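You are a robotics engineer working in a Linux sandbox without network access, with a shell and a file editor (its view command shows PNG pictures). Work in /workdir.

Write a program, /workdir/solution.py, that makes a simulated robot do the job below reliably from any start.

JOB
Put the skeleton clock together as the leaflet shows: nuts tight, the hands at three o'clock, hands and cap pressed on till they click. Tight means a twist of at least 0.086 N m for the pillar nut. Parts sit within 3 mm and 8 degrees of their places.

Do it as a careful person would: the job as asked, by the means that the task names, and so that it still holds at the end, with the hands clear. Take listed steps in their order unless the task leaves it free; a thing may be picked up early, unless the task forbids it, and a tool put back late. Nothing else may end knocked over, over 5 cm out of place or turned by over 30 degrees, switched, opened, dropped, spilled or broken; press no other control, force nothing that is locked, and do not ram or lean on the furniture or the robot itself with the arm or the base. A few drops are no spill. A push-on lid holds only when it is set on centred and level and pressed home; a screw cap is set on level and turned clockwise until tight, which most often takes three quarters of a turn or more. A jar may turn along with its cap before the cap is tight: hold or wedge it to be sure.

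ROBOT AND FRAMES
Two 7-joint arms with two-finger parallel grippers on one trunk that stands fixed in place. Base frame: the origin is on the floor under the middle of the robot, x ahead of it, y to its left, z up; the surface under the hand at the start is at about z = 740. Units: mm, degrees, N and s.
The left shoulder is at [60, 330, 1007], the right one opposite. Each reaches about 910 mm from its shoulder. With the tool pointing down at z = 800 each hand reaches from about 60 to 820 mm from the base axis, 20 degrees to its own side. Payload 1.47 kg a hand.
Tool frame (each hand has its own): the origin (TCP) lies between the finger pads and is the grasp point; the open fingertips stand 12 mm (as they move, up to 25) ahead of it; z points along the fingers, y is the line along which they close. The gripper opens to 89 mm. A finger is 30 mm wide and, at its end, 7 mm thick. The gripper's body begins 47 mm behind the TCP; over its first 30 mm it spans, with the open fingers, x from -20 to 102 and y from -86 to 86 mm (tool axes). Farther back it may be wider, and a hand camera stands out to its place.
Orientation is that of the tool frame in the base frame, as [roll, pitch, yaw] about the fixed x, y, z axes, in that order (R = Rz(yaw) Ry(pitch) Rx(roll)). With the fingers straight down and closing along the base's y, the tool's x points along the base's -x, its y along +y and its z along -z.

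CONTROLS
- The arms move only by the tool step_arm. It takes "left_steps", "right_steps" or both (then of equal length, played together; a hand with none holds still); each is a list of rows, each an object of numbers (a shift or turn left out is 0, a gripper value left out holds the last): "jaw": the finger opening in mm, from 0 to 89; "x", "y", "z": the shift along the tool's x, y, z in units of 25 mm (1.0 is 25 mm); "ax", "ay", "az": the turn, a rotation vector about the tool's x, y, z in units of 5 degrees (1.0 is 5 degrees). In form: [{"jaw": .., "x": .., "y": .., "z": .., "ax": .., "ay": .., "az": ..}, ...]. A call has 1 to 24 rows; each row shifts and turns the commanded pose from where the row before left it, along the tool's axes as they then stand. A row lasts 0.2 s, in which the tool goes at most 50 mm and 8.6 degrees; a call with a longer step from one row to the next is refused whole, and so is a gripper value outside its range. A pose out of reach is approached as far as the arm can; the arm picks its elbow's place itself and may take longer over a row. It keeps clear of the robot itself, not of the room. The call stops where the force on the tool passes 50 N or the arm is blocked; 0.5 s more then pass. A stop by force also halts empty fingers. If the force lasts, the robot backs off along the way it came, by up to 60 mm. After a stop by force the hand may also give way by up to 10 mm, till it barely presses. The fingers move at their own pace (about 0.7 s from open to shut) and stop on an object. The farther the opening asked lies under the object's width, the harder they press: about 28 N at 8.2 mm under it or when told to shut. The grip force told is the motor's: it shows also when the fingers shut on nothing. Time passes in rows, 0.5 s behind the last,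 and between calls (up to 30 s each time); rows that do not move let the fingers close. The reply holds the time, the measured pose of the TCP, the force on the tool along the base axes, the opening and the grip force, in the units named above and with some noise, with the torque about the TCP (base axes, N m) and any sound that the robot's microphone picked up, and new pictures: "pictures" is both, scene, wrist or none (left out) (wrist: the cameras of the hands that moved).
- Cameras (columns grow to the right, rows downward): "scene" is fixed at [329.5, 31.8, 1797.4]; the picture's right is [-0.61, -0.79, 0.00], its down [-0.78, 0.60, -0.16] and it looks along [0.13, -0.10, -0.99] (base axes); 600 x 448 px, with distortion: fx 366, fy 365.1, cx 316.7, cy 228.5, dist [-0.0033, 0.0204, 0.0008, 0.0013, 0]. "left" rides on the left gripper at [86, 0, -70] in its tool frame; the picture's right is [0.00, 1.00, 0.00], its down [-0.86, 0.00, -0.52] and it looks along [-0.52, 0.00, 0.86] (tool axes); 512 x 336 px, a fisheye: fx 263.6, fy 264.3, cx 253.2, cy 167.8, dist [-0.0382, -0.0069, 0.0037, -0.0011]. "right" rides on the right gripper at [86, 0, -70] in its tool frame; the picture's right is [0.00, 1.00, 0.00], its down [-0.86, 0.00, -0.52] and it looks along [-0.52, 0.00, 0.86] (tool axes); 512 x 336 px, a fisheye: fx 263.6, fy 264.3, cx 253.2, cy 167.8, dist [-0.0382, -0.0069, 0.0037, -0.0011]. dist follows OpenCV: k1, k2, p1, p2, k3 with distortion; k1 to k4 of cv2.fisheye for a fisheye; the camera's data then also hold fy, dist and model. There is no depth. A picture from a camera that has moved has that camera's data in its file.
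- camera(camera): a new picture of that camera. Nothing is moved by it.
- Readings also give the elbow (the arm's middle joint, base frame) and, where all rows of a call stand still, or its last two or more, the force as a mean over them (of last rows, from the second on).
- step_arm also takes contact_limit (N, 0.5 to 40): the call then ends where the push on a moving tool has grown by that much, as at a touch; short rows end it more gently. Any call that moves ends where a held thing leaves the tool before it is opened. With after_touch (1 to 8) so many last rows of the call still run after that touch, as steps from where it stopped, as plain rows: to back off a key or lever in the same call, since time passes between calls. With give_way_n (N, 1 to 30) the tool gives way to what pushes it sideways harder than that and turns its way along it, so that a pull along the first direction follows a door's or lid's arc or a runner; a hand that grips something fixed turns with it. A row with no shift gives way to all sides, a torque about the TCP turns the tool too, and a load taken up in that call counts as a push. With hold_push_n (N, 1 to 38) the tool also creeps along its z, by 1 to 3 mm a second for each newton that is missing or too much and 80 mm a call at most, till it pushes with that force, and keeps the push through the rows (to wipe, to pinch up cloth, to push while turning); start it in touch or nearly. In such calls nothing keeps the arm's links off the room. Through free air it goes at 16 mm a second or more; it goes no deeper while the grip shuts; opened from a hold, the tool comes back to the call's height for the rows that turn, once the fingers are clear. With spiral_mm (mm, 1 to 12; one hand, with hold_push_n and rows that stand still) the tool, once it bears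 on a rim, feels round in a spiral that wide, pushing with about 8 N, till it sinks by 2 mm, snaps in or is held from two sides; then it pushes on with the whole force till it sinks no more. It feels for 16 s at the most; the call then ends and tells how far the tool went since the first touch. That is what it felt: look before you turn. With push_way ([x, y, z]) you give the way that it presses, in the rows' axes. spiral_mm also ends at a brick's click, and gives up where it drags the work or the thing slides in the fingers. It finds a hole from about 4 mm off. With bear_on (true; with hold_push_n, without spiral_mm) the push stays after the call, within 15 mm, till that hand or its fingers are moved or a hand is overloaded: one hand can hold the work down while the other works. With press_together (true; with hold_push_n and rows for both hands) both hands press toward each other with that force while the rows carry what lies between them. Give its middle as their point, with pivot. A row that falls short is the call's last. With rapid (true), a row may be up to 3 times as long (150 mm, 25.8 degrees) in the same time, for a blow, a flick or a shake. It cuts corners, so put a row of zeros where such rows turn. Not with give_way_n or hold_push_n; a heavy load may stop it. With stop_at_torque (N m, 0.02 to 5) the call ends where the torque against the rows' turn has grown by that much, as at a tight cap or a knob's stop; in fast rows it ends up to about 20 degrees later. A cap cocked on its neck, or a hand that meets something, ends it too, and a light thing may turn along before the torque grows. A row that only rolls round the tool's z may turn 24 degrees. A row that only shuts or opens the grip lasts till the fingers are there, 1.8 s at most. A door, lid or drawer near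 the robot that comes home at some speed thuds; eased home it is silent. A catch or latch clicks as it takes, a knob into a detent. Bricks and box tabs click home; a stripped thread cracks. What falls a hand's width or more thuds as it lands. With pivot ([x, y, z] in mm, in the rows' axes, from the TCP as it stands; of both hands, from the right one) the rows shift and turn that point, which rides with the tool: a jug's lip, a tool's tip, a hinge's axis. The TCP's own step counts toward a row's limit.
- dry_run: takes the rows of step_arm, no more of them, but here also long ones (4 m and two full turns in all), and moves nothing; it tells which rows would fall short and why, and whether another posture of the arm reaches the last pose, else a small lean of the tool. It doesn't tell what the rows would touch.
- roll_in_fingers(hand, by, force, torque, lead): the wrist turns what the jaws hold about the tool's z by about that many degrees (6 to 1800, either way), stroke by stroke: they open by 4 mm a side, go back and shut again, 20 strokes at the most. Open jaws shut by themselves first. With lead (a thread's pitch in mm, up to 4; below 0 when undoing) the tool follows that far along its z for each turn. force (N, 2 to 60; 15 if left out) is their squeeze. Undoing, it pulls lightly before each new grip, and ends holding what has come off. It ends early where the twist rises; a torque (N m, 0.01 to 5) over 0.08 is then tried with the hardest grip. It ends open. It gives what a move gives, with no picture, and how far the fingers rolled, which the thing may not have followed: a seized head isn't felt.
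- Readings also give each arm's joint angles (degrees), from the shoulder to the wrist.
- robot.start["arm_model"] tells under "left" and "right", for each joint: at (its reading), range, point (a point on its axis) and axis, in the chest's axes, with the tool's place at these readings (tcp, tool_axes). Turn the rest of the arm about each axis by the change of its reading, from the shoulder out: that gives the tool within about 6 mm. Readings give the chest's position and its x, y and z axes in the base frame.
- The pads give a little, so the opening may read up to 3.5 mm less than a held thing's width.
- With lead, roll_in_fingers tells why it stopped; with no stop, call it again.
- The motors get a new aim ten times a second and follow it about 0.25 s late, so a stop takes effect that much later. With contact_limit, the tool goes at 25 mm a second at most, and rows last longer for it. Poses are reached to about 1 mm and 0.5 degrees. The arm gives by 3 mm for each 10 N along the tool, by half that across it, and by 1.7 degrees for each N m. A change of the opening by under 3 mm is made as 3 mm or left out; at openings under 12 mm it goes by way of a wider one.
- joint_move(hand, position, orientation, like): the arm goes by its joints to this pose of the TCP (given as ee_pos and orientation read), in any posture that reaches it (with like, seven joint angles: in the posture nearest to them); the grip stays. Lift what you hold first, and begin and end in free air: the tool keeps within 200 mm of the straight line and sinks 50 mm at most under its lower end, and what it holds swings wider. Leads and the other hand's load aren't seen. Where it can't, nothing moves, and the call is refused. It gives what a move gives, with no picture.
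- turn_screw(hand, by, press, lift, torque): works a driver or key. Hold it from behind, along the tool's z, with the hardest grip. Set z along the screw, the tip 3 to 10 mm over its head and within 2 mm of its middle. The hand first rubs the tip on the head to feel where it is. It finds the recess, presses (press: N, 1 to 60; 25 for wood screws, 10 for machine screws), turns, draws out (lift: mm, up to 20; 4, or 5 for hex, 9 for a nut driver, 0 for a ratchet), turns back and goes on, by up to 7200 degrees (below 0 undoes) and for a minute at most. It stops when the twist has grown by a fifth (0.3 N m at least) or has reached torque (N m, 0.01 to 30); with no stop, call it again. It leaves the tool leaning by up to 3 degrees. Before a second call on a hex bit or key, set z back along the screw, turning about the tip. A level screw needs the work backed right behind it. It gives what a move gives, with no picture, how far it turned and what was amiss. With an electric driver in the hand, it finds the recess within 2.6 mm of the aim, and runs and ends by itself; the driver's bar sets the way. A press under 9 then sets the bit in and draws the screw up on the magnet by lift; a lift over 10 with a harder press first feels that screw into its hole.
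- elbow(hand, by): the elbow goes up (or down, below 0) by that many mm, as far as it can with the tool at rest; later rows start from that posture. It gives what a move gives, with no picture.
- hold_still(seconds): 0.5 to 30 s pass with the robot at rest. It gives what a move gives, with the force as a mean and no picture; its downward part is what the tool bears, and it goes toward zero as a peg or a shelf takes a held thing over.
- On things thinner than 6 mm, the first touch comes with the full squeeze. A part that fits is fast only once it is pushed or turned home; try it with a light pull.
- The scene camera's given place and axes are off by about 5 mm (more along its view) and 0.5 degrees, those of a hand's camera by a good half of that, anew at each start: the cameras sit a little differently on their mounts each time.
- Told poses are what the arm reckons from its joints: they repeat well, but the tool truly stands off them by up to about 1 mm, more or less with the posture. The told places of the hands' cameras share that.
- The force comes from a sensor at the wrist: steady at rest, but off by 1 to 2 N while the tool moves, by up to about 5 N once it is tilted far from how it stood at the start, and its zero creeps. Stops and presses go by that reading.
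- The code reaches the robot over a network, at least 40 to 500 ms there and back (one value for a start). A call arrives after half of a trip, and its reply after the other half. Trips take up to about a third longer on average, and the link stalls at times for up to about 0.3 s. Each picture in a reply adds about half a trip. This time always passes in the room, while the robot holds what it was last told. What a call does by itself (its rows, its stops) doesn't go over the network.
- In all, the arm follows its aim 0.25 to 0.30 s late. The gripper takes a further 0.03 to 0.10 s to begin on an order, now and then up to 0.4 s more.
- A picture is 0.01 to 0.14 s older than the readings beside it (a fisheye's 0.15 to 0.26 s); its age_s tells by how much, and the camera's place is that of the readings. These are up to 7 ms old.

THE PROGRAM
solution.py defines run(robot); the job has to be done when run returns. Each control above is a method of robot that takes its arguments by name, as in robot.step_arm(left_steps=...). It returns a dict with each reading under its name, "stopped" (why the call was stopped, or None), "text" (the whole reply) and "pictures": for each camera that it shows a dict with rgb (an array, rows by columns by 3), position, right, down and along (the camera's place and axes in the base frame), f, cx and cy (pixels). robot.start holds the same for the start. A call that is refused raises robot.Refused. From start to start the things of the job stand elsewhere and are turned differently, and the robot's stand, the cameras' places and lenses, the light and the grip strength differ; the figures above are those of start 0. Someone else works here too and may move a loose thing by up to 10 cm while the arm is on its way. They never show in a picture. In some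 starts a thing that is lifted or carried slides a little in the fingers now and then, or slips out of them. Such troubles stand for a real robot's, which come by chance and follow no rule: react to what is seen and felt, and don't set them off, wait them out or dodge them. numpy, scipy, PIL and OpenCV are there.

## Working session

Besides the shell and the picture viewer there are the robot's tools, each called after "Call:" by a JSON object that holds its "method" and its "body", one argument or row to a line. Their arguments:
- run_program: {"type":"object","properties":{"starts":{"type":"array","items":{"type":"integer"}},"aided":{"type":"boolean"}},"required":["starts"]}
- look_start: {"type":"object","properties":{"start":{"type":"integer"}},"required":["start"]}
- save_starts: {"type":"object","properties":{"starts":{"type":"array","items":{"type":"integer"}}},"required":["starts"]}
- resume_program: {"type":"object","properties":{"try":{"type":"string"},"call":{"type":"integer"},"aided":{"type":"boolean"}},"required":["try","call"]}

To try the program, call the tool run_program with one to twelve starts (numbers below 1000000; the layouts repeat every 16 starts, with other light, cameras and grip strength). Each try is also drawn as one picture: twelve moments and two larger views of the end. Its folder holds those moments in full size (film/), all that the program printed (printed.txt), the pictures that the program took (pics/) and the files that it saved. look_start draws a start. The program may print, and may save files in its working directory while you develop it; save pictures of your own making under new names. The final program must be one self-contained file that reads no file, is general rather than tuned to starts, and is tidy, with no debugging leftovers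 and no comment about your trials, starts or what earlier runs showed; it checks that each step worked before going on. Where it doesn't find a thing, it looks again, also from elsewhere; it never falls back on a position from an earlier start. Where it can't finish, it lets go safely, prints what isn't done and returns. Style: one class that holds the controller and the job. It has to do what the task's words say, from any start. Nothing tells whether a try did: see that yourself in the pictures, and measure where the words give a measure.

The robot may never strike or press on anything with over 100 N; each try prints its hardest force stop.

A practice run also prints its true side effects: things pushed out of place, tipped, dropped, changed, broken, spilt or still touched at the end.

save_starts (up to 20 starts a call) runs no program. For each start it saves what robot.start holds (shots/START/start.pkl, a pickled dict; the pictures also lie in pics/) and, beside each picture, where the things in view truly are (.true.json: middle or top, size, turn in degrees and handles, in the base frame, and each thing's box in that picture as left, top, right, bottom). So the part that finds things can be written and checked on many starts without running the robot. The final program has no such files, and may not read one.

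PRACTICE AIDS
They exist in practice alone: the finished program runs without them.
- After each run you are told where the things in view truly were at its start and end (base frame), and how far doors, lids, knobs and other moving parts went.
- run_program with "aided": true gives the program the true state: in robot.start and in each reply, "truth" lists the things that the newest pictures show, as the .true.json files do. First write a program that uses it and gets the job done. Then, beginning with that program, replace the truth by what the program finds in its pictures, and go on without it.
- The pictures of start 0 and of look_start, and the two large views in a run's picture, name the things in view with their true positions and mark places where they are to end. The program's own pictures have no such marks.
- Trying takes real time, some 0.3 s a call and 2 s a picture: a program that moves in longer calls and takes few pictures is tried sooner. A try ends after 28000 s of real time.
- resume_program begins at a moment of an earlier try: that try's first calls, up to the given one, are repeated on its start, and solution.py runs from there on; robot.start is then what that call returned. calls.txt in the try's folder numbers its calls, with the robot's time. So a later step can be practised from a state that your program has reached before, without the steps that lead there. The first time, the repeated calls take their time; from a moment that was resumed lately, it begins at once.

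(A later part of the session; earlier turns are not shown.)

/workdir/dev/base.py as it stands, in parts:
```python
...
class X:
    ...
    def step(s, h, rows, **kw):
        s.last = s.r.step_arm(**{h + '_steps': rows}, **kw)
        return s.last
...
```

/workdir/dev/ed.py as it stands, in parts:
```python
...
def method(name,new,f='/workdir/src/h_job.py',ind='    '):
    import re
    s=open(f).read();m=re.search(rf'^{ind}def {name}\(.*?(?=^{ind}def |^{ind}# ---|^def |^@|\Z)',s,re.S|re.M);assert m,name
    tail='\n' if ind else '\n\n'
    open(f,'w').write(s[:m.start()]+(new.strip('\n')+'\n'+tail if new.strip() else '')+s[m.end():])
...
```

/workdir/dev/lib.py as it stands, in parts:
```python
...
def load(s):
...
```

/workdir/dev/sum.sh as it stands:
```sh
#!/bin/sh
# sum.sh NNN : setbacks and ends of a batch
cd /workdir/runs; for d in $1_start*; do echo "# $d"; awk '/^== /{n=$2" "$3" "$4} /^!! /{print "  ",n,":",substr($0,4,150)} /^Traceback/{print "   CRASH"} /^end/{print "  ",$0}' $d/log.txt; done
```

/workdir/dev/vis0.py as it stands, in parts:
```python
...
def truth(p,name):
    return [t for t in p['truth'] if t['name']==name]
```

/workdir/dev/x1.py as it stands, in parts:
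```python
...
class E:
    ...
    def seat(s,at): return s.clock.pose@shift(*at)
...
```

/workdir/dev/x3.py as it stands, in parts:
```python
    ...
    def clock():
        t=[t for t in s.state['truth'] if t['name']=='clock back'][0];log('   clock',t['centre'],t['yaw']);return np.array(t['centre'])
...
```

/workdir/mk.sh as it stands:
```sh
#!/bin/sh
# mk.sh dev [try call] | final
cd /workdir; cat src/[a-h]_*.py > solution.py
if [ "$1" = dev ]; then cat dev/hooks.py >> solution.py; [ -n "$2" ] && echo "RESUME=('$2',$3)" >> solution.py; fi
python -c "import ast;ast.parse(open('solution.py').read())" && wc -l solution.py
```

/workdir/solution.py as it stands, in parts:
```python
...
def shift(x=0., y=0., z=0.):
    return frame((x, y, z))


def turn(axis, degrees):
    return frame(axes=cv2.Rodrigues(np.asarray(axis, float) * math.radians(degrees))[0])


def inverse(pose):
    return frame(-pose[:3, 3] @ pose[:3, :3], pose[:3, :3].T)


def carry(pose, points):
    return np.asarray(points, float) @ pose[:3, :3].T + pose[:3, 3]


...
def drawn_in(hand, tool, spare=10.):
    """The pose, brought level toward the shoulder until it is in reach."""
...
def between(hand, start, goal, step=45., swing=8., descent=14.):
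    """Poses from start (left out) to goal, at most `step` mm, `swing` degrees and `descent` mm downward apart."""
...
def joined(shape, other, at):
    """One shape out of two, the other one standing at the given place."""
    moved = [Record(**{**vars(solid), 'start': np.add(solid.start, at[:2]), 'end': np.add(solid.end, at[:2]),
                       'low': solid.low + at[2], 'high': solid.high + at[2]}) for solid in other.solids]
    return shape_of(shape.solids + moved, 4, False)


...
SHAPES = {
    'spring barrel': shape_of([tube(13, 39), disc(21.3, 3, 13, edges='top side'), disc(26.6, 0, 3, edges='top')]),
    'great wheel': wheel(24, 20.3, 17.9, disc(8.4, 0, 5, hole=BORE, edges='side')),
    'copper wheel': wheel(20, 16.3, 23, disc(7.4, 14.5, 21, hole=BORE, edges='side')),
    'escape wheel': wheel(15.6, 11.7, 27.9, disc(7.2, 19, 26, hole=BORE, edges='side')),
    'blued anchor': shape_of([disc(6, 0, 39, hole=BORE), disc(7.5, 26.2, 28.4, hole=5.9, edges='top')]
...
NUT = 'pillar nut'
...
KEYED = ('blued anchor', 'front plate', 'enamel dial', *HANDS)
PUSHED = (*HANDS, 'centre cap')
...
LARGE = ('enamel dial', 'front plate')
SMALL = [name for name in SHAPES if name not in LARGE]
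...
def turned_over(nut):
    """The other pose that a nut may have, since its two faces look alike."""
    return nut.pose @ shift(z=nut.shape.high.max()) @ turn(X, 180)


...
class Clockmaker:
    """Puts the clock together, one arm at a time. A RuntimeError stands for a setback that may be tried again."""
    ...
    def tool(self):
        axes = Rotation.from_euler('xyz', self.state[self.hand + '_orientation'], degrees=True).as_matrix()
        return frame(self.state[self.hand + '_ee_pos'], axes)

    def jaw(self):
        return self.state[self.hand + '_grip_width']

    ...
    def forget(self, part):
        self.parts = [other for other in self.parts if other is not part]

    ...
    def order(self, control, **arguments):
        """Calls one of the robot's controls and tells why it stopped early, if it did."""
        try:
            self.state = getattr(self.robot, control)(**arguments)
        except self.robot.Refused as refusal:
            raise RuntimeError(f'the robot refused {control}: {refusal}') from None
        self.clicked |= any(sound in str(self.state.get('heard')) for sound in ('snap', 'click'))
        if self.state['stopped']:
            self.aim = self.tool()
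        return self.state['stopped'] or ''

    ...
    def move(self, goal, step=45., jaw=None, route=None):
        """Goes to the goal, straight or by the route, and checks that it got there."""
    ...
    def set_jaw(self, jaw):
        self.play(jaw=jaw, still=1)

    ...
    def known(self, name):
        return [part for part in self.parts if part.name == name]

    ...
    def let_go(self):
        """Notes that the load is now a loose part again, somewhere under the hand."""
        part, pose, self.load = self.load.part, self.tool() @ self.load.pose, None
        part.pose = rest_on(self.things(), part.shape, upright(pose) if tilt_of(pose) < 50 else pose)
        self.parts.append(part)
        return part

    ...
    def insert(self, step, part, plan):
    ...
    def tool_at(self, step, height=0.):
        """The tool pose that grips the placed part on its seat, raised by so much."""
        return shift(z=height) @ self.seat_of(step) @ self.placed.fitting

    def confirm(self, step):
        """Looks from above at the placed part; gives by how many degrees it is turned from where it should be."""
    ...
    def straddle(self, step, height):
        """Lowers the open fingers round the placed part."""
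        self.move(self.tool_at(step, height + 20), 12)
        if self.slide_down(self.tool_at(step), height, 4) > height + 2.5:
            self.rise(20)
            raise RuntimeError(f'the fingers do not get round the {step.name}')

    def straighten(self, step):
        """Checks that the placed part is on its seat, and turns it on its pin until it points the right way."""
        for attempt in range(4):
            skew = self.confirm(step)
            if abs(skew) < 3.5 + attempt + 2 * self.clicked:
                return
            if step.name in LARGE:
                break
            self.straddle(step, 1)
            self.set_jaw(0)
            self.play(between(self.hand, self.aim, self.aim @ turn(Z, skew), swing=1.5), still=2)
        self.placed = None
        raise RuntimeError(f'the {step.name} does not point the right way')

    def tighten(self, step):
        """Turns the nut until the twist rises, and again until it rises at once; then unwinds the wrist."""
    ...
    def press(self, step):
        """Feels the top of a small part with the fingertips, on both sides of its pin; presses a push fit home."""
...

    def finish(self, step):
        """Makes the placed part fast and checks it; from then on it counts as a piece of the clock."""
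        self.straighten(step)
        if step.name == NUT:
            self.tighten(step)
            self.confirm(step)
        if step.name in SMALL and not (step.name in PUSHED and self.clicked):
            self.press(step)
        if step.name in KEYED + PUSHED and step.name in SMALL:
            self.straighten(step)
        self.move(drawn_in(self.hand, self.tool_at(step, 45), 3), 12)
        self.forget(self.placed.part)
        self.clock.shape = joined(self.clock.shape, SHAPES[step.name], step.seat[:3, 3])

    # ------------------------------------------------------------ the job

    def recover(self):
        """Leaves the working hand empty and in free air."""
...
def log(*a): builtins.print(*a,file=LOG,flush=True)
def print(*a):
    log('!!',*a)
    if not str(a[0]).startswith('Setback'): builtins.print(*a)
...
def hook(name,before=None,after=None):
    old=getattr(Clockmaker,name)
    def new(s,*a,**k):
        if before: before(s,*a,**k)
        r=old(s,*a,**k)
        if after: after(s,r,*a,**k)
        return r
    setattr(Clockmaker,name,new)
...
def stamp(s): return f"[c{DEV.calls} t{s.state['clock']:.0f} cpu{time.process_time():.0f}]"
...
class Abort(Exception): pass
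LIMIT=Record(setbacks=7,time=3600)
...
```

```bash
cd /workdir; for s in 10 9; do echo "--- $s"; sed -n '/^== minute/,$p' runs/020_start$s/log.txt | grep -v "^ *File\|^Trace\|~~" | cut -c1-170 | head -90; done
```

```text
--- 10
== minute hand [c73 t139 cpu26]
  examine minute hand [786.2  98.8 740. ] y-2.7 t0.0 s0.71 (err [ 1. -0.  0.] y-3.0 t0)
    joints park [c74 t162 cpu26] J[-35, -53, 25, 149, 20, 82, -22] side 137 ez 1221
   -> left minute hand [785.7  98.6 739.8] y-3.2 t0.0 s0.75 (err [ 0. -0.  0.] y-3.0 t0) [c81 t178 cpu28] J[31, 59, -26, 59, 22, 53, 72] side -43 ez 1118
  grasp minute hand left w 13.4 jaw 29.4 tilt 24 roll -18 cost 5.5
    grasp c84 [ 0.5 -0.2  0. ] [-0.   0.   0.2] s0.74 L208
   held 13.1 [-0.2  0.9 -0.3] [-0.2  0.9  1.6]
  place [398.3 135.5 740.1] y0.2 t0.2 tool tilt 24 roll -0
== minute hand [c94 t211 cpu29]
  examine minute hand [398.4 135.7 740. ] y0.1 t0.0 s0.75 (err [ 1. -0.  0.] y0.0 t0)
    joints relax [c95 t213 cpu29] J[31, -33, -1, 159, -1, 30, 0] side 2 ez 1281
   -> left minute hand [397.7 135.6 739.7] y-0.1 t0.1 s0.71 (err [ 1. -0. -0.] y0.0 t0) [c102 t228 cpu31] J[25, -2, 4, 146, -5, 36, 85] side -0 ez 1302
  grasp minute hand left w 13.4 jaw 29.4 tilt 0 roll 45 cost 0.0
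    grasp c104 [ 0.2  0.4 -0. ] [-0.  -0.  -0.2] s0.79 L330
   held 13.1 [-0.3 -1.1 -0.3] [-0.2  0.8  1.3]
    line_up c111 [-0.4 -0.1 -0.2] [-0.   0.1 -0.5] s0.72 L342
    clock [622.2 157.3 740.1] y-87.0 t0.1 0.60 [([622.0, 158.0], -87.0)]
    slide to 10.0: 9.9 [-0.3  0.1] [-0.3  0.7  0.1]
    slide to -1.5: 0.3 [0.1 0.2] [-0.8  0.9  2.7]
    shove [622.4 158.  866.6] y-71.6 t179.7 [-0.6  1.5  5.3] 13.1
    shove [622.5 158.1 866.6] y-71.6 t179.8 [-4.8  2.2 10.4] 13.1
    shove [622.4 158.1 866.5] y-71.7 t179.6 [-3.3  1.9 12.3] 13.1
    shove [622.3 158.1 866.5] y-71.6 t179.4 [-3.7  2.7 16.4] 13.1
    shove [622.3 158.1 866.4] y-71.6 t179.2 [-3.7  2.1 18.8] 13.1
    shove [622.2 158.1 866.2] y-71.6 t178.9 [-2.8  1.9 20.6] 13.1
    shove [622.  158.2 865.9] y-71.7 t178.7 [-4.2  1.6 24.5] 13.1
    shove [621.9 158.2 865.7] y-71.6 t178.6 [-4.3  2.4 27.1] 13.1
    heard snap
    shove [621.6 158.5 864.6] y-71.7 t178.4 [-4.3  1.7 29.6] 13.1
    shove [622.1 158.3 864.7] y-71.6 t179.7 [-1.8  2.1  1.2] 13.1
    clock [622.  157.4 740. ] y-87.0 t0.1 0.60 [([622.0, 158.0], -87.0)]
    confirm c128 skew 0.1 [ 0.  -0.2 -1.1]
    clock [622.  157.3 740. ] y-87.0 t0.0 0.61 [([622.0, 158.0], -87.0)]
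    confirm c130 skew 0.1 [ 0.  -0.2 -1. ]
  DONE minute hand [622.  157.1 838. ] y-86.9 t0.1 s0.71 (err [-0. -1. -1.] y-87.0 t0) [c131 t277 cpu31]
== centre cap [c131 t277 cpu31]
  examine centre cap [ 566.1 -149.7  740.1] y89.7 t0.0 s0.51 (err [ 1.  1. -1.] y-5.0 t90)
   -> left centre cap [ 565.6 -144.8  746.2] y-93.9 t90.5 s0.51 (err [ 0.  0. -1.] y-5.0 t90) [c137 t290 cpu32] J[53, 57, -16, 55, 12, 69, 76] side -24 ez 1123
  grasp centre cap left w 13.6 jaw 29.6 tilt 5 roll -51 cost 16.7
    grasp c139 [-0.1  0.1 -0. ] [ 0.  -0.   0.1] s0.59 L131
   held 13.7 [-0.3 -0.  -0. ] [-0.5  0.3  0.8]
  place [396.3 -77.6 744.4] y-59.4 t35.9 tool tilt 60 roll -16
== centre cap [c149 t318 cpu33]
  examine centre cap [395.9 -77.5 740. ] y-59.8 t0.0 s0.51 (err [ 1. -1. -1.] y-49.0 t0)
    joints relax [c150 t320 cpu33] J[-50, 22, 97, 162, 0, -37, -25] side 105 ez 1281
   -> left centre cap [394.8 -76.5 739.7] y-0.0 t0.0 s0.68 (err [-0. -1. -1.] y-49.0 t0) [c159 t340 cpu34] J[63, 22, -12, 114, 2, 44, 80] side -18 ez 1261
  grasp centre cap left w 13.6 jaw 29.6 tilt 0 roll 6 cost 0.0
    grasp c161 [ 0.3 -0.6 -0. ] [0. 0. 0.] s0.82 L102
   held 14.0 [-0.1 -0.2 -0.7] [-0.5 -0.2  0.3]
    line_up c168 [-0.8 -0.4 -0.2] [-0.1 -0.1 -0. ] s0.49 L117
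    clock [622.4 157.8 740. ] y-87.1 t0.0 0.59 [([622.0, 158.0], -87.0)]
    slide to 1.0: 0.3 [0.  0.3] [-0.7  0.5 -0.2]
    slide to -1.5: 0.3 [0.5 0.1] [-1.8  0.5  3.1]
    clock [622.6 157.7 740. ] y-87.0 t0.2 0.59 [([622.0, 158.0], -87.0)]
    confirm c175 skew 0.0 [ 0.1  0.2 -0.5]
    slide to -3.5: 2.5 [-0.1  0.5] [-1.1  0.1  0.2]
    shove [622.2 157.9 886.1] y-12.1 t179.8 [-2.7  0.6  4.1] 0.0
    shove [622.3 157.8 886. ] y-12.1 t179.8 [-4.4  1.   7.3] 0.0
    shove [622.1 157.8 885.9] y-12.1 t179.5 [-3.2  0.6  9.3] 0.0
    shove [622.  157.8 885.8] y-12.1 t179.2 [-2.9  0.8 12.6] 0.0
    shove [622.  157.8 885.8] y-12.0 t179.1 [-4.3  1.1 15.4] 0.0
    shove [622.  157.9 885.8] y-12.0 t178.9 [-3.5  1.  18.6] 0.0
    shove [622.1 157.9 885.6] y-12.0 t178.8 [-4.4  1.4 21.3] 0.0
    heard snap
    shove [621.5 158.2 884.6] y-12.1 t178.7 [-4.   1.7 23.1] 0.0
    shove [621.6 158.4 885.4] y-12.1 t179.9 [-0.4  0.4  0.1] 0.0
    clock [622.3 157.8 740. ] y-87.0 t0.1 0.60 [([622.0, 158.0], -87.0)]
    confirm c191 skew 0.0 [ 0.3 -0.1 -0.9]
  DONE centre cap [622.5 157.7 847.1] y-87.0 t0.0 s0.68 (err [ 0. -0. -1.] y-17.0 t0) [c192 t394 cpu34]
== pillar nut [c192 t394 cpu34]
  examine pillar nut [ 490.4 -116.9  739.9] y0.0 t0.0 s0.86 (err [ 0. -1. -1.] y168.0 t0)
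   -> left pillar nut [ 489.6 -117.1  739.6] y0.0 t0.0 s0.84 (err [-0. -1. -1.] y168.0 t0) [c198 t407 cpu35] J[29, 39, 21, 88, -12, 54, -74] side 44 ez 1203
  grasp pillar nut left w 20.0 jaw 36.0 tilt 60 roll -4 cost 33.4
    grasp c200 [ 0.7 -0.8  0.1] [-0.  -0.   0.1] s0.68 L166
   held 19.3 [0.6 0.1 0.5] [0.  0.4 2.7]
  place [427.7 -83.3 752.4] y149.9 t104.2 tool tilt 16 roll 16
    try: s.assemble()
    self.carry_out(self.steps_left[0])
    self.place(step)
    r=old(s,*a,**k)
    r=old(s,*a,**k)
    part = self.locate(step)
    r=old(s,*a,**k)
    if before: before(s,*a,**k)
    hook('locate',before=lambda s,n:(save(s),log('==',n.name,stamp(s))))
    with open('states.pkl','ab') as f: pickle.dump((DEV.calls,d),f)
AttributeError: Can't get local object '_flip.<locals>.<lambda>'

end [c210 t437 cpu38]
--- 9
== minute hand [c72 t122 cpu38]
  examine minute hand [ 791.  -103.3  739.9] y-12.3 t0.0 s0.81 (err [0. 2. 0.] y-12.0 t0)
   -> right minute hand [ 791.3 -103.7  739.6] y-12.3 t0.1 s0.74 (err [ 0.  2. -0.] y-12.0 t0) [c78 t161 cpu39] J[15, 61, 7, 52, -12, 56, 86] side -12 ez 1104
  grasp minute hand right w 13.4 jaw 29.4 tilt 24 roll 51 cost 6.2
    grasp c80 [ 0.1  0.5 -0. ] [-0.   0.  -0.1] s0.73 L344
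   held 12.9 [-0.4  0.5  0.4] [0.1 0.4 1.9]
  place [ 590.2 -469.9  740. ] y-105.0 t0.2 tool tilt 24 roll -18
== minute hand [c90 t188 cpu40]
  examine minute hand [ 589.4 -469.5  740. ] y-105.1 t0.0 s0.74 (err [2. 1. 0.] y-106.0 t0)
   -> right minute hand [ 588.1 -468.5  739.6] y-106.0 t0.1 s0.65 (err [ 1.  1. -0.] y-106.0 t0) [c96 t198 cpu41] J[-45, 31, 34, 106, -18, 49, -69] side -67 ez 1235
  grasp minute hand right w 13.4 jaw 29.4 tilt 0 roll -76 cost 0.0
    grasp c98 [-0.5 -0.5 -0. ] [-0.   0.  -0.4] s0.72 L344
   held 13.3 [ 0.1 -0.4 -0.4] [0.5 0.2 1.2]
    line_up c106 [ 0.2  0.6 -0.5] [2.3 0.2 0.2] s0.35 L365
    clock [540.7 -48.1 739.7] y87.8 t0.2 0.61 [([541.0, -50.0], 88.0)]
    slide to 10.0: 10.0 [-0.1 -0.2] [ 0.5  0.3 -0.2]
    slide to -1.5: 0.6 [0.5 0.2] [-0.4 -0.4  3.7]
    shove [540.9 -48.6 866.7] y102.7 t179.6 [-1.  -0.6  6.8] 13.3
    shove [540.9 -48.6 866.6] y102.7 t179.7 [-3.3 -2.  12.2] 13.3
    shove [540.8 -48.6 866.5] y102.6 t179.4 [-2.2 -2.1 14.4] 13.3
    heard snap
    shove [540.2 -48.6 865.4] y102.7 t179.4 [-1.7 -1.4 15.7] 13.3
    shove [540.4 -48.6 865.4] y102.7 t179.6 [1.8 1.9 2. ] 13.3
    clock [540.4 -48.  739.7] y87.8 t0.2 0.62 [([541.0, -50.0], 88.0)]
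    confirm c118 skew -0.7 [-0.   0.1 -1.1]
    clock [540.4 -48.1 739.7] y87.7 t0.2 0.63 [([541.0, -50.0], 88.0)]
    confirm c120 skew -0.6 [-0.   0.  -1.2]
  DONE minute hand [540.5 -48.4 837.5] y87.1 t0.1 s0.65 (err [-0.  1. -1.] y87.0 t0) [c121 t242 cpu42]
    slide to 1.0: 1.0 [-0.2 -0.7] [ 0.  -0.1  0.1]
  twist 3 [540.7 -48.8 867.3] y100.2 t179.9 [0.02, 0.02, 0.13]
  twist 6 [540.7 -48.8 867.2] y97.1 t180.0 [0.0, 0.05, 0.12]
  twist 9 [540.7 -48.7 867.2] y94.0 t180.0 [0.01, 0.05, 0.15]
  twist 12 [540.7 -48.4 867.1] y91.3 t179.9 [0.02, 0.02, 0.13]
  twist 15 [540.8 -48.5 867.1] y88.2 t179.9 [0.03, 0.05, 0.11]
    clock [540.6 -48.2 739.6] y87.7 t0.0 0.57 [([541.0, -50.0], 88.0)]
    confirm c132 skew -0.3 [-0.1 -0.  -1.7]
  after twist -0.3231202984815673 [540.6 -48.2 739.6] y87.7 t0.0
== centre cap [c132 t257 cpu42]
  examine centre cap [ 526.9 -376.2  740. ] y0.0 t0.0 s0.70 (err [ 1.  1. -1.] y-28.0 t0)
   -> right centre cap [ 526.6 -376.5  739.7] y0.0 t0.0 s0.74 (err [ 0.  1. -1.] y-28.0 t0) [c138 t268 cpu43] J[-10, 12, 5, 128, -6, 40, 86] side -6 ez 1283
  grasp centre cap right w 13.6 jaw 29.6 tilt 0 roll 6 cost 0.0
    grasp c140 [ 1.   0.1 -0. ] [-0.  0. -0.] s0.71 L107
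   held 14.0 [ 0.8  0.4 -0.6] [0.3 0.1 0.4]
    line_up c147 [-0.5 -0.3 -0.2] [-0.3  1.1 -0. ] s0.59 L139
    clock [541.  -48.4 739.8] y87.7 t0.2 0.61 [([541.0, -50.0], 88.0)]
    slide to 1.0: 1.1 [0.4 0.1] [ 0.3 -0.1  0. ]
    slide to -1.5: 0.7 [0.6 0.3] [-0.9 -1.1  3.9]
    clock [541.  -48.3 739.8] y87.7 t0.1 0.63 [([541.0, -50.0], 88.0)]
    confirm c154 skew 0.0 [ 0.  -0.1 -0.7]
    slide to -3.5: 2.9 [0.3 0.6] [-0.1  0.   1.1]
    shove [541.1 -47.8 886.3] y27.7 t179.8 [-1.3 -0.7  3.9] 0.0
    shove [541.1 -47.9 886.2] y27.8 t179.7 [-1.9 -1.1  8.4] 0.0
    shove [541.2 -47.8 886.1] y27.8 t179.6 [-3.2 -1.8 11.5] 0.0
    shove [541.  -47.8 886. ] y27.7 t179.4 [-2.4 -2.1 15.4] 0.0
    shove [540.9 -47.9 886. ] y27.8 t179.2 [-2.3 -1.6 18.2] 0.0
    shove [541.3 -47.8 885.9] y27.8 t179.0 [-2.7 -1.9 22.2] 0.0
    shove [541.3 -47.9 885.8] y27.8 t178.7 [-1.8 -1.9 24.5] 0.0
    heard snap
    shove [540.9 -48.2 884.9] y27.8 t178.7 [-3.3 -2.7 28. ] 0.0
    shove [540.8 -47.9 886. ] y27.7 t179.9 [ 0.  -0.1  0.2] 0.0
    clock [540.8 -48.3 739.8] y87.8 t0.1 0.63 [([541.0, -50.0], 88.0)]
    confirm c170 skew 0.0 [ 0.5 -0.  -1. ]
  DONE centre cap [541.2 -48.4 846.8] y87.8 t0.1 s0.74 (err [ 0.  1. -1.] y0.0 t0) [c171 t317 cpu43]
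== pillar nut [c171 t317 cpu43]
  examine pillar nut [ 593.7 -323.5  747.5] y0.1 t0.0 s0.84 (err [ 1.  2. -0.] y-29.0 t0)
   -> right pillar nut [ 593.4 -323.8  747.2] y0.1 t0.0 s0.85 (err [ 0.  1. -0.] y-29.0 t0) [c177 t329 cpu44] J[-36, 27, 39, 112, -18, 47, -69] side -70 ez 1250
  grasp pillar nut right w 20.0 jaw 36.0 tilt 60 roll -65 cost 33.7
    grasp c179 [ 0.1 -0.7  0. ] [-0. -0. -0.] s0.85 L130
   held 19.1 [ 0.7  0.5 -0.6] [0.3 0.3 0.1]
  place [ 578.3 -428.5  752.5] y-179.7 t103.9 tool tilt 16 roll 9
    try: s.assemble()
    self.carry_out(self.steps_left[0])
    self.place(step)
    r=old(s,*a,**k)
    r=old(s,*a,**k)
    part = self.locate(step)
    r=old(s,*a,**k)
    if before: before(s,*a,**k)
    hook('locate',before=lambda s,n:(save(s),log('==',n.name,stamp(s))))
    with open('states.pkl','ab') as f: pickle.dump((DEV.calls,d),f)
AttributeError: Can't get local object '_flip.<locals>.<lambda>'

end [c189 t361 cpu51]
```

```bash
cd /workdir
cat > /tmp/e3.py <<'E'
import sys; sys.path.insert(0,'dev'); from ed import *
method('straighten','''
    def straighten(self, step):
        """Checks that the placed part is on its seat, and turns it on its pin until it points the right way."""
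        for attempt in range(4):
            skew = self.confirm(step)
            if abs(skew) < 3.5 + attempt or self.clicked:
                return
            if step.name in LARGE:
                break
            self.straddle(step, 1)
            self.set_jaw(0)
            self.play(between(self.hand, self.aim, self.aim @ turn(Z, skew), swing=1.5), still=2)
        self.placed = None
        raise RuntimeError(f'the {step.name} does not point the right way')
''')
method('finish','''
    def finish(self, step):
        """Makes the placed part fast and checks it; from then on it counts as a piece of the clock."""
        self.straighten(step)
        if step.name == NUT:
            self.tighten(step)
            self.confirm(step)
        if step.name in SMALL and not self.clicked:
            self.press(step)
        if step.name in KEYED + PUSHED and step.name in SMALL:
            self.straighten(step)
        self.move(drawn_in(self.hand, self.tool_at(step, 45), 3), 12)
        self.forget(self.placed.part)
        self.clock.shape = joined(self.clock.shape, SHAPES[step.name], step.seat[:3, 3])
''')
sub('h',"""        self.clicked |= any(sound in str(self.state.get('heard')) for sound in ('snap', 'click'))
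""","""        if self.steps_left and self.steps_left[0].name in PUSHED:
            self.clicked |= any(sound in str(self.state.get('heard')) for sound in ('snap', 'click'))
""")
E
python /tmp/e3.py
cat > dev/x6.py <<'E'
# stress: drop every part once above the clock; MODE by layout
import random
def _setup(s):
    global STEPS
    if hasattr(DEV,'mode'): return
    log('cwd',os.getcwd());h=int(abs(s.state['left_ee_pos'][0])*10)
    y=[t for t in s.state['truth'] if t['name']=='clock back'][0]['centre']
    DEV.mode='nut' if abs(y[0]-622)<3 and abs(y[1]-158)<3 else 'drop';DEV.rng=random.Random(h);DEV.dropped=set()
    I=(6,) if DEV.mode=='nut' else (0,1,2,3,4,5,6,9,10,11,12,13,14)
    STEPS=[STEPS[i] for i in I]+[x for i,x in enumerate(STEPS) if i not in I];s.steps_left=list(STEPS);DEV.last=STEPS[len(I)]
_co=Clockmaker.carry_out
def carry_out(s,st):
    if st is DEV.last: raise Abort()
    DEV.base=open('log.txt').read().count('!! Setback');LIMIT.setbacks=DEV.base+6;LIMIT.time=s.state['clock']+800
    try: _co(s,st)
    except (LookupError,Abort) as e:
        log('!! GAVE UP',st.name,e,stamp(s),DEV.truth.get(st.name));s.recover();s.parts=[p for p in s.parts if p.name!=st.name];DEV.lost=getattr(DEV,'lost',0)+1
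        if st.name in('front plate','hour wheel','hour hand','minute hand') or DEV.lost>3: raise Abort()
Clockmaker.carry_out=carry_out
_as=Clockmaker.assemble
Clockmaker.assemble=lambda s:(_setup(s),_as(s))
def _flip(s,r,st):
    if DEV.mode=='nut' and not hasattr(DEV,'flipped'):
        DEV.flipped=1;r.pose=turned_over(r)
        for p in s.known(NUT):
            if p is not r: p.name='small wheel';s.fixtures[id(p)]=p;s.forget(p);p.name='rack'
        s.fixtures={k:v for k,v in s.fixtures.items() if isinstance(k,str)}
hook('locate',after=_flip)
_ti,_pr=Clockmaker.tighten,Clockmaker.press
Clockmaker.tighten=lambda s,st:_ti(s,st) if DEV.mode=='nut' else None
Clockmaker.press=lambda s,st:_pr(s,st) if st.name!=NUT else None
_pl=Clockmaker.play
def play(s,poses=(),jaw=None,still=0,**k):
    if s.load and DEV.mode=='drop' and s.load.part.name not in DEV.dropped and not k and 'line_up' in [f.name for f in traceback.extract_stack()]:
        c=[i for i,p in enumerate(poses) if np.linalg.norm((p-s.clock.pose)[:2,3])<95]
        if c:
            top=[i for i in c if poses[i][2,3]>poses[c[0]][2,3]-15];i=DEV.rng.choice(top);DEV.dropped.add(s.load.part.name)
            _pl(s,poses[:i]) if i else None
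            s.move(shift(DEV.rng.uniform(-15,15),DEV.rng.uniform(-15,15))@poses[i])
            p=s.let_go();_pl(s,jaw=s.jaw()+14,still=3);log('  DROP at',carry(inverse(s.clock.pose),s.tool()[:3,3]))
            raise RuntimeError(f'the {p.name} was dropped')
    return _pl(s,poses,jaw,still,**k)
Clockmaker.play=play
E
./mk.sh dev; cat dev/x6.py >> solution.py; python - <<'E'
import pickle
d=pickle.load(open('/workdir/shots/10/start.pkl','rb'));print(d.keys())
E
grep -o '"name": "[a-z ]*"' shots/10/pics/*scene*.true.json | head -3
```

```text
1909 solution.py
dict_keys(['stopped', 'text', 'clock', 'left_ee_pos', 'left_orientation', 'left_wrist_force', 'left_moment', 'left_grip_width', 'left_gripper_force', 'left_joint angles', 'left_elbow', 'right_ee_pos', 'right_orientation', 'right_wrist_force', 'right_moment', 'right_grip_width', 'right_gripper_force', 'right_joint angles', 'right_elbow', 'chest position', 'chest axes', 'pictures', 'arm_model'])
"name": "clock back"
"name": "spring barrel"
"name": "great wheel"
```

Call:
{"method": "run_program", "body": {
  "starts": [10,3,4,11],
  "aided": true
}}

```text
start 10: the program ran to its end; ended at 418 s after 128 calls; force stops 0; side effects: none; picture: runs/021_start10/film.png
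truly, at the start (base frame, mm): clock back middle [622.0, 158.0, 797.0], turned -87.0 degrees; spring barrel middle [712.0, -225.0, 760.0], turned 87.0 degrees; great wheel middle [767.0, 156.0, 759.0], turned 80.0 degrees; copper wheel middle [543.0, -29.0, 767.0], turned -106.0 degrees; escape wheel middle [750.0, -159.0, 759.0], turned 95.0 degrees; blued anchor middle [812.0, -197.0, 759.0], turned -78.0 degrees; front plate middle [720.0, 418.0, 760.0], turned -80.0 degrees; small wheel middle [539.0, -89.0, 755.0], turned -63.0 degrees; hour wheel middle [693.0, -64.0, 760.0], turned 97.0 degrees; enamel dial middle [561.0, 391.0, 756.0], turned -80.0 degrees; pillar nut middle [610.0, 37.0, 750.0], turned 1.0 degrees; pillar nut middle [606.0, -25.0, 753.0], turned -7.0 degrees; pillar nut middle [490.0, -116.0, 746.0], turned 168.0 degrees; hour hand middle [471.0, 43.0, 744.0], turned -15.0 degrees; minute hand middle [787.0, 133.0, 744.0], turned -3.0 degrees; centre cap middle [565.0, -151.0, 747.0], turned -5.0 degrees
truly, at the end (base frame, mm): clock back middle [623.0, 158.0, 797.0], turned -87.0 degrees; spring barrel middle [712.0, -225.0, 760.0], turned 87.0 degrees; great wheel middle [767.0, 156.0, 759.0], turned 80.0 degrees; copper wheel middle [543.0, -29.0, 767.0], turned -106.0 degrees; escape wheel middle [750.0, -159.0, 759.0], turned 95.0 degrees; blued anchor middle [812.0, -197.0, 759.0], turned -78.0 degrees; front plate middle [720.0, 418.0, 760.0], turned -80.0 degrees; small wheel middle [539.0, -89.0, 755.0], turned -63.0 degrees; hour wheel middle [693.0, -64.0, 760.0], turned 97.0 degrees; enamel dial middle [561.0, 391.0, 756.0], turned -80.0 degrees; pillar nut middle [610.0, 37.0, 750.0], turned 1.0 degrees; pillar nut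 middle [606.0, -25.0, 753.0], turned -7.0 degrees; pillar nut middle [689.0, 162.0, 809.0], turned -93.0 degrees; hour hand middle [471.0, 43.0, 744.0], turned -15.0 degrees; minute hand middle [787.0, 133.0, 744.0], turned -3.0 degrees; centre cap middle [565.0, -151.0, 747.0], turned -5.0 degrees
aborted at spring barrel
[c128 t418 cpu34] setbacks 0

start 3: the program ran to its end; ended at 2901 s after 1613 calls; force stops 0; side effects: none; picture: runs/021_start3/film.png
truly, at the start (base frame, mm): clock back middle [618.0, 48.0, 797.0], turned -92.0 degrees; spring barrel middle [419.0, 19.0, 760.0], turned 114.0 degrees; great wheel middle [412.0, -207.0, 759.0], turned 133.0 degrees; copper wheel middle [800.0, -322.0, 759.0], turned 33.0 degrees; escape wheel middle [661.0, -130.0, 767.0], turned -122.0 degrees; blued anchor middle [642.0, -343.0, 759.0], turned 13.0 degrees; front plate middle [752.0, 281.0, 760.0], turned -91.0 degrees; small wheel middle [591.0, -219.0, 755.0], turned 77.0 degrees; hour wheel middle [770.0, -106.0, 760.0], turned 76.0 degrees; enamel dial middle [590.0, 284.0, 756.0], turned -91.0 degrees; pillar nut middle [713.0, -116.0, 753.0], turned 45.0 degrees; pillar nut middle [588.0, -147.0, 753.0], turned -103.0 degrees; pillar nut middle [678.0, -231.0, 753.0], turned 39.0 degrees; hour hand middle [553.0, -92.0, 752.0], turned -117.0 degrees; minute hand middle [789.0, -5.0, 744.0], turned -110.0 degrees; centre cap middle [493.0, -211.0, 747.0], turned 121.0 degrees
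truly, at the end (base frame, mm): clock back middle [618.0, 48.0, 797.0], turned -92.0 degrees; spring barrel middle [583.0, 49.0, 779.0], turned 105.0 degrees; great wheel middle [618.0, 48.0, 778.0], turned 88.0 degrees; copper wheel middle [629.0, 17.0, 778.0], turned 123.0 degrees; escape wheel middle [654.0, 30.0, 778.0], turned -179.0 degrees; blued anchor middle [648.0, -354.0, 759.0], turned 15.0 degrees; front plate middle [661.0, 97.0, 793.0], turned -153.0 degrees; small wheel middle [591.0, -219.0, 755.0], turned 77.0 degrees; hour wheel middle [770.0, -106.0, 760.0], turned 76.0 degrees; enamel dial middle [590.0, 284.0, 756.0], turned -91.0 degrees; pillar nut middle [713.0, -116.0, 753.0], turned 45.0 degrees; pillar nut middle [588.0, -147.0, 753.0], turned -103.0 degrees; pillar nut middle [678.0, -231.0, 753.0], turned 39.0 degrees; hour hand middle [553.0, -92.0, 752.0], turned -117.0 degrees; minute hand middle [789.0, -5.0, 744.0], turned -110.0 degrees; peg block middle [668.0, -155.0, 750.0], turned -90.0 degrees
aborted at front plate
[c1613 t2901 cpu395] setbacks 10

start 4: the program ran to its end; ended at 2576 s after 1307 calls; force stops 0; side effects: none; picture: runs/021_start4/film.png
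truly, at the start (base frame, mm): clock back middle [570.0, 50.0, 797.0], turned -90.0 degrees; spring barrel middle [742.0, 64.0, 764.0], turned -16.0 degrees; great wheel middle [411.0, -249.0, 759.0], turned 167.0 degrees; copper wheel middle [784.0, -229.0, 759.0], turned -99.0 degrees; escape wheel middle [403.0, 117.0, 759.0], turned 145.0 degrees; blued anchor middle [366.0, -118.0, 759.0], turned 11.0 degrees; front plate middle [677.0, 257.0, 760.0], turned -90.0 degrees; small wheel middle [619.0, -220.0, 755.0], turned -170.0 degrees; hour wheel middle [582.0, -291.0, 752.0], turned -57.0 degrees; enamel dial middle [516.0, 256.0, 756.0], turned -90.0 degrees; pillar nut middle [541.0, -122.0, 753.0], turned 176.0 degrees; pillar nut middle [548.0, -155.0, 753.0], turned 90.0 degrees; pillar nut middle [560.0, -225.0, 753.0], turned -2.0 degrees; hour hand middle [352.0, -19.0, 744.0], turned -175.0 degrees; minute hand middle [734.0, 71.0, 744.0], turned 4.0 degrees; centre cap middle [397.0, -179.0, 747.0], turned 139.0 degrees
truly, at the end (base frame, mm): clock back middle [569.0, 52.0, 797.0], turned -89.0 degrees; spring barrel middle [569.0, 53.0, 779.0], turned 136.0 degrees; great wheel middle [516.0, -4.0, 777.0], turned 131.0 degrees; copper wheel middle [589.0, 30.0, 779.0], turned 44.0 degrees; escape wheel middle [336.0, 95.0, 759.0], turned 55.0 degrees; blued anchor middle [611.0, 62.0, 778.0], turned -55.0 degrees; front plate middle [587.0, 53.0, 808.0], turned -89.0 degrees; hour wheel middle [582.0, -291.0, 752.0], turned -57.0 degrees; enamel dial middle [516.0, 256.0, 756.0], turned -90.0 degrees; pillar nut middle [623.0, -53.0, 750.0], turned 5.0 degrees; pillar nut middle [635.0, 54.0, 814.0], turned 132.0 degrees; pillar nut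 middle [560.0, -225.0, 753.0], turned -2.0 degrees; hour hand middle [352.0, -19.0, 744.0], turned -175.0 degrees; minute hand middle [734.0, 70.0, 744.0], turned 3.0 degrees; centre cap middle [397.0, -179.0, 747.0], turned 139.0 degrees; dial rest middle [584.0, 257.0, 746.0], turned -90.0 degrees
aborted at small wheel
[c1301 t2576 cpu417] setbacks 35

start 11: the program ran to its end; ended at 3046 s after 1309 calls; force stops 0; side effects: none; picture: runs/021_start11/film.png
truly, at the start (base frame, mm): clock back middle [590.0, 100.0, 797.0], turned -90.0 degrees; spring barrel middle [661.0, -253.0, 760.0], turned 11.0 degrees; great wheel middle [397.0, -26.0, 759.0], turned 138.0 degrees; copper wheel middle [716.0, -75.0, 767.0], turned 164.0 degrees; escape wheel middle [788.0, -149.0, 759.0], turned 1.0 degrees; blued anchor middle [752.0, 7.0, 759.0], turned 139.0 degrees; front plate middle [727.0, 307.0, 760.0], turned -91.0 degrees; small wheel middle [814.0, -215.0, 747.0], turned 47.0 degrees; hour wheel middle [649.0, -109.0, 760.0], turned -22.0 degrees; enamel dial middle [565.0, 311.0, 756.0], turned -91.0 degrees; pillar nut middle [548.0, -50.0, 753.0], turned 90.0 degrees; pillar nut middle [548.0, -105.0, 753.0], turned 90.0 degrees; pillar nut middle [460.0, -219.0, 746.0], turned -61.0 degrees; hour hand middle [495.0, -46.0, 752.0], turned -56.0 degrees; minute hand middle [742.0, 86.0, 744.0], turned 50.0 degrees; centre cap middle [388.0, -110.0, 747.0], turned 146.0 degrees
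truly, at the end (base frame, mm): clock back middle [588.0, 99.0, 797.0], turned -90.0 degrees; spring barrel middle [562.0, 95.0, 774.0], turned 11.0 degrees; great wheel middle [294.0, 11.0, 757.0], turned -38.0 degrees; copper wheel middle [600.0, 68.0, 778.0], turned -14.0 degrees; escape wheel middle [653.0, 51.0, 770.0], turned -69.0 degrees; blued anchor middle [587.0, 143.0, 767.0], turned -122.0 degrees; front plate middle [727.0, 307.0, 760.0], turned -91.0 degrees; small wheel middle [814.0, -215.0, 747.0], turned 47.0 degrees; hour wheel middle [649.0, -109.0, 760.0], turned -22.0 degrees; enamel dial middle [565.0, 311.0, 756.0], turned -91.0 degrees; pillar nut middle [548.0, -50.0, 753.0], turned 90.0 degrees; pillar nut middle [548.0, -105.0, 753.0], turned 90.0 degrees; pillar nut middle [460.0, -219.0, 746.0], turned -61.0 degrees; hour hand middle [497.0, -47.0, 752.0], turned -58.0 degrees; minute hand middle [742.0, 86.0, 744.0], turned 50.0 degrees; centre cap middle [388.0, -110.0, 747.0], turned 146.0 degrees
aborted at blued anchor
[c1309 t3046 cpu593] setbacks 26
```

```bash
cd /workdir; dev/sum.sh 021 | cut -c1-170; sed -n '/^== pillar/,$p' runs/021_start10/log.txt | cut -c1-170 | head -50
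```

```text
# 021_start10
   end [c128 t418 cpu34]
# 021_start11
   spring barrel [c72 : Setback: the spring barrel was dropped
   spring barrel [c88 : Setback: the spring barrel is caught
   spring barrel [c165 : Setback: there is no way to grip the spring barrel
   spring barrel [c175 : Setback: there is no way to grip the spring barrel
   spring barrel [c186 : Setback: there is no way to grip the spring barrel
   spring barrel [c197 : Setback: the fingers did not get hold of the spring barrel
   spring barrel [c218 : Setback: there is no way to grip the spring barrel
   spring barrel [c218 : GAVE UP spring barrel  [c229 t680 cpu304] [{'name': 'spring barrel', 'centre': [571.0, 96.0, 774.0], 'size': [54.0, 54.0, 39.0], 'yaw': -4.0, 'ti
   great wheel [c229 : Setback: the great wheel was dropped
   great wheel [c271 : Setback: the great wheel does not go down
   great wheel [c313 : Setback: the great wheel does not go down
   great wheel [c358 : Setback: the great wheel does not go down
   great wheel [c399 : Setback: the great wheel does not go down
   great wheel [c439 : Setback: the great wheel does not go down
   great wheel [c481 : Setback: the great wheel does not go down
   great wheel [c481 : GAVE UP great wheel  [c521 t1301 cpu336] [{'name': 'great wheel', 'centre': [388.0, 46.0, 759.0], 'size': [49.0, 49.0, 39.0], 'yaw': -130.0, 'tilt'
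   copper wheel [c521 : Setback: the copper wheel was dropped
   escape wheel [c705 : Setback: the escape wheel was dropped
   escape wheel [c721 : Setback: the escape wheel does not go down
   escape wheel [c870 : Setback: the escape wheel does not go down
   escape wheel [c914 : Setback: the fingers did not get hold of the escape wheel
   escape wheel [c933 : GAVE UP escape wheel  [c1053 t2455 cpu476] [{'name': 'escape wheel', 'centre': [653.0, 51.0, 770.0], 'size': [32.0, 32.0, 39.0], 'yaw': -69.0, 'ti
   blued anchor [c1071 : Setback: the blued anchor was dropped
   blued anchor [c1089 : Setback: there is no way to grip the blued anchor
   blued anchor [c1263 : Setback: there is no way to grip the blued anchor
   blued anchor [c1273 : Setback: there is no way to grip the blued anchor
   blued anchor [c1282 : Setback: there is no way to grip the blued anchor
   blued anchor [c1289 : Setback: there is no way to grip the blued anchor
   blued anchor [c1298 : Setback: there is no way to grip the blued anchor
   blued anchor [c1298 : GAVE UP blued anchor  [c1309 t3046 cpu593] [{'name': 'blued anchor', 'centre': [587.0, 143.0, 767.0], 'size': [21.0, 33.0, 39.0], 'yaw': -122.0, 
   end [c1309 t3046 cpu593]
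# 021_start3
   spring barrel [c70 : Setback: the spring barrel was dropped
   spring barrel [c86 : Setback: the fingers did not get hold of the spring barrel
   great wheel [c151 : Setback: the great wheel was dropped
   copper wheel [c329 : Setback: the copper wheel was dropped
   copper wheel [c345 : Setback: the fingers did not get hold of the copper wheel
   copper wheel [c533 : Setback: the fingers did not get hold of the copper wheel
   copper wheel [c552 : Setback: the fingers did not get hold of the copper wheel
   copper wheel [c567 : Setback: the copper wheel has moved
   escape wheel [c706 : Setback: the escape wheel was dropped
   blued anchor [c1097 : GAVE UP blued anchor the blued anchor could not be fitted [c1115 t2176 cpu333] [{'name': 'blued anchor', 'centre': [648.0, -354.0, 759.0], 'size'
   front plate [c1115 : Setback: the front plate was dropped
   front plate [c1133 : GAVE UP front plate the front plate is nowhere to be seen [c1613 t2901 cpu395] [{'name': 'front plate', 'centre': [661.0, 97.0, 793.0], 'size': [1
   end [c1613 t2901 cpu395]
# 021_start4
   spring barrel [c94 : Setback: the spring barrel was dropped
   spring barrel [c141 : Setback: the arm fell short of its goal
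   spring barrel [c141 : Setback: the robot refused joint_move: it found no way there; nothing moved
   spring barrel [c141 : Setback: the robot refused joint_move: it found no way there; nothing moved
   spring barrel [c141 : Setback: the robot refused joint_move: it found no way there; nothing moved
   spring barrel [c141 : Setback: the arm fell short of its goal
   spring barrel [c141 : Setback: the arm fell short of its goal
   spring barrel [c141 : GAVE UP spring barrel  [c165 t354 cpu73] [{'name': 'spring barrel', 'centre': [394.0, 97.0, 804.0], 'size': [54.0, 54.0, 39.0], 'yaw': 145.0, 'ti
   spring barrel [c141 : Setback: the robot refused joint_move: it found no way there; nothing moved
   spring barrel [c141 : Setback: the robot refused joint_move: it found no way there; nothing moved
   spring barrel [c141 : Setback: the robot refused joint_move: it found no way there; nothing moved
   spring barrel [c141 : Setback: the arm fell short of its goal
   spring barrel [c141 : Setback: the arm fell short of its goal
   great wheel [c174 : Setback: the spring barrel slipped out of the fingers
   great wheel [c188 : Setback: the great wheel was dropped
   copper wheel [c316 : Setback: the copper wheel was dropped
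   copper wheel [c332 : Setback: the fingers did not get hold of the copper wheel
   copper wheel [c488 : GAVE UP copper wheel the copper wheel is nowhere to be seen [c675 t1393 cpu298] [{'name': 'copper wheel', 'centre': [597.0, 31.0, 782.0], 'size': 
   escape wheel [c675 : Setback: the escape wheel was dropped
   escape wheel [c691 : Setback: the escape wheel is caught
   escape wheel [c707 : Setback: the escape wheel is caught
   escape wheel [c729 : Setback: the escape wheel is caught
   escape wheel [c748 : Setback: the escape wheel is caught
   escape wheel [c770 : Setback: the fingers did not get hold of the escape wheel
   escape wheel [c816 : Setback: the escape wheel does not go down
   escape wheel [c816 : GAVE UP escape wheel  [c870 t1769 cpu328] [{'name': 'escape wheel', 'centre': [365.0, 97.0, 759.0], 'size': [32.0, 32.0, 39.0], 'yaw': 80.0, 'tilt
   blued anchor [c870 : Setback: the blued anchor was dropped
   front plate [c947 : Setback: the front plate was dropped
   front plate [c964 : Setback: there is no way to grip the front plate
   front plate [c1020 : Setback: there is no way to grip the front plate
   pillar nut [c1070 : Setback: the pillar nut was dropped
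   small wheel [c1122 : Setback: the small wheel was dropped
   small wheel [c1140 : Setback: the fingers did not get hold of the small wheel
   small wheel [c1210 : Setback: the fingers did not get hold of the small wheel
   small wheel [c1279 : Setback: the arm fell short of its goal
   small wheel [c1279 : Setback: the arm fell short of its goal
   small wheel [c1279 : Setback: the arm fell short of its goal
   small wheel [c1279 : Setback: the arm fell short of its goal
   small wheel [c1279 : GAVE UP small wheel  [c1301 t2576 cpu417] [{'name': 'small wheel', 'centre': [590.0, 83.0, 772.0], 'size': [32.0, 32.0, 14.0], 'yaw': -147.0, 'til
   end [c1301 t2576 cpu417]
== pillar nut [c72 t139 cpu27]
  examine pillar nut [ 490.3 -116.6  740. ] y0.0 t0.0 s0.87 (err [ 0. -1. -0.] y168.0 t0)
   -> right pillar nut [ 490.  -116.8  739.7] y-106.0 t0.0 s0.85 (err [ 0. -1. -1.] y168.0 t0) [c78 t170 cpu28] J[22, 14, 3, 126, 4, 40, -84] side -2 ez 1279
  grasp pillar nut right w 20.0 jaw 36.0 tilt 60 roll -10 cost 33.3
    grasp c80 [0.5 0.3 0. ] [ 0. -0. -0.] s0.83 L165
   held 19.3 [-0.  -0.5 -0.6] [ 0.5 -0.2  0.6]
  place [425.5 -50.7 759.4] y-120.1 t84.1 tool tilt 36 roll 17
== pillar nut [c90 t201 cpu32]
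  examine pillar nut [426.  -50.6 749.9] y-120.2 t84.2 s0.85 (err [ 7. 21.  4.] y-136.0 t0)
   -> right pillar nut [416.3 -76.4 739.6] y-21.0 t0.0 s0.82 (err [ 0. -0. -1.] y-136.0 t0) [c96 t214 cpu33] J[113, 42, -80, 127, 48, 55, 47] side 180 ez 1220
  grasp pillar nut left w 20 jaw 36 tilt 0 roll -2 cost 0.0
    joints relax [c97 t217 cpu33] J[124, 38, -99, 120, 37, 70, 52] side 168 ez 1244
    joints park [c99 t222 cpu33] J[0, -47, 0, 149, 0, 77, 0] side 1 ez 1247
    grasp c102 [-0.4 -0.6 -0. ] [0. 0. 0.] s0.85 L176
   held 19.6 [-0.4  0.3 -0.2] [-0.2  0.3  0.5]
    line_up c109 [-0.8 -0.4 -0.1] [ 0.2  0.5 -0. ] s0.79 L187
    clock [621.9 158.2 740.2] y-87.0 t0.2 0.57 [([622.0, 158.0], -87.0)]
    slide to 3.0: 4.0 [-0.2  0.2] [-0.4  0.8  1.9]
    slide to -1.5: 4.0 [-0.2  0.2] [0.  0.5 1.2]
    clock [621.8 158.4 740. ] y-86.8 t0.2 0.53 [([622.0, 159.0], -87.0)]
    confirm c116 skew 0.0 [ 0.  -0.1  3.8]
    slide to 3.0: 2.4 [-0.5 -0.1] [-0.3  0.5  0.3]
    rolled 1080.0 7 [688.9 161.8 832. ] y168.0 t179.1 [-0.05, -0.1, 0.0]
    rolled 1080.0 7 [688.8 161.4 830.8] y167.7 t179.4 [-0.06, -0.05, 0.0]
    stop [c123 t411 cpu33] the twist at the wrist rose to the torque asked for [-0.2  0.2 -0.3]
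    rolled 1.0 2 [688.  162.1 833.8] y-23.8 t179.8 [-0.01, -0.03, 0.01]
    clock [622.5 158.2 740. ] y-86.9 t0.1 0.54 [([623.0, 158.0], -87.0)]
    confirm c127 skew 0.0 [ 0.5 -0.7  0.1]
  DONE pillar nut [689.4 161.2 804.2] y-86.7 t0.1 s0.82 (err [ 0. -1.  1.] y-93.0 t0) [c128 t418 cpu34]
end [c128 t418 cpu34]
```

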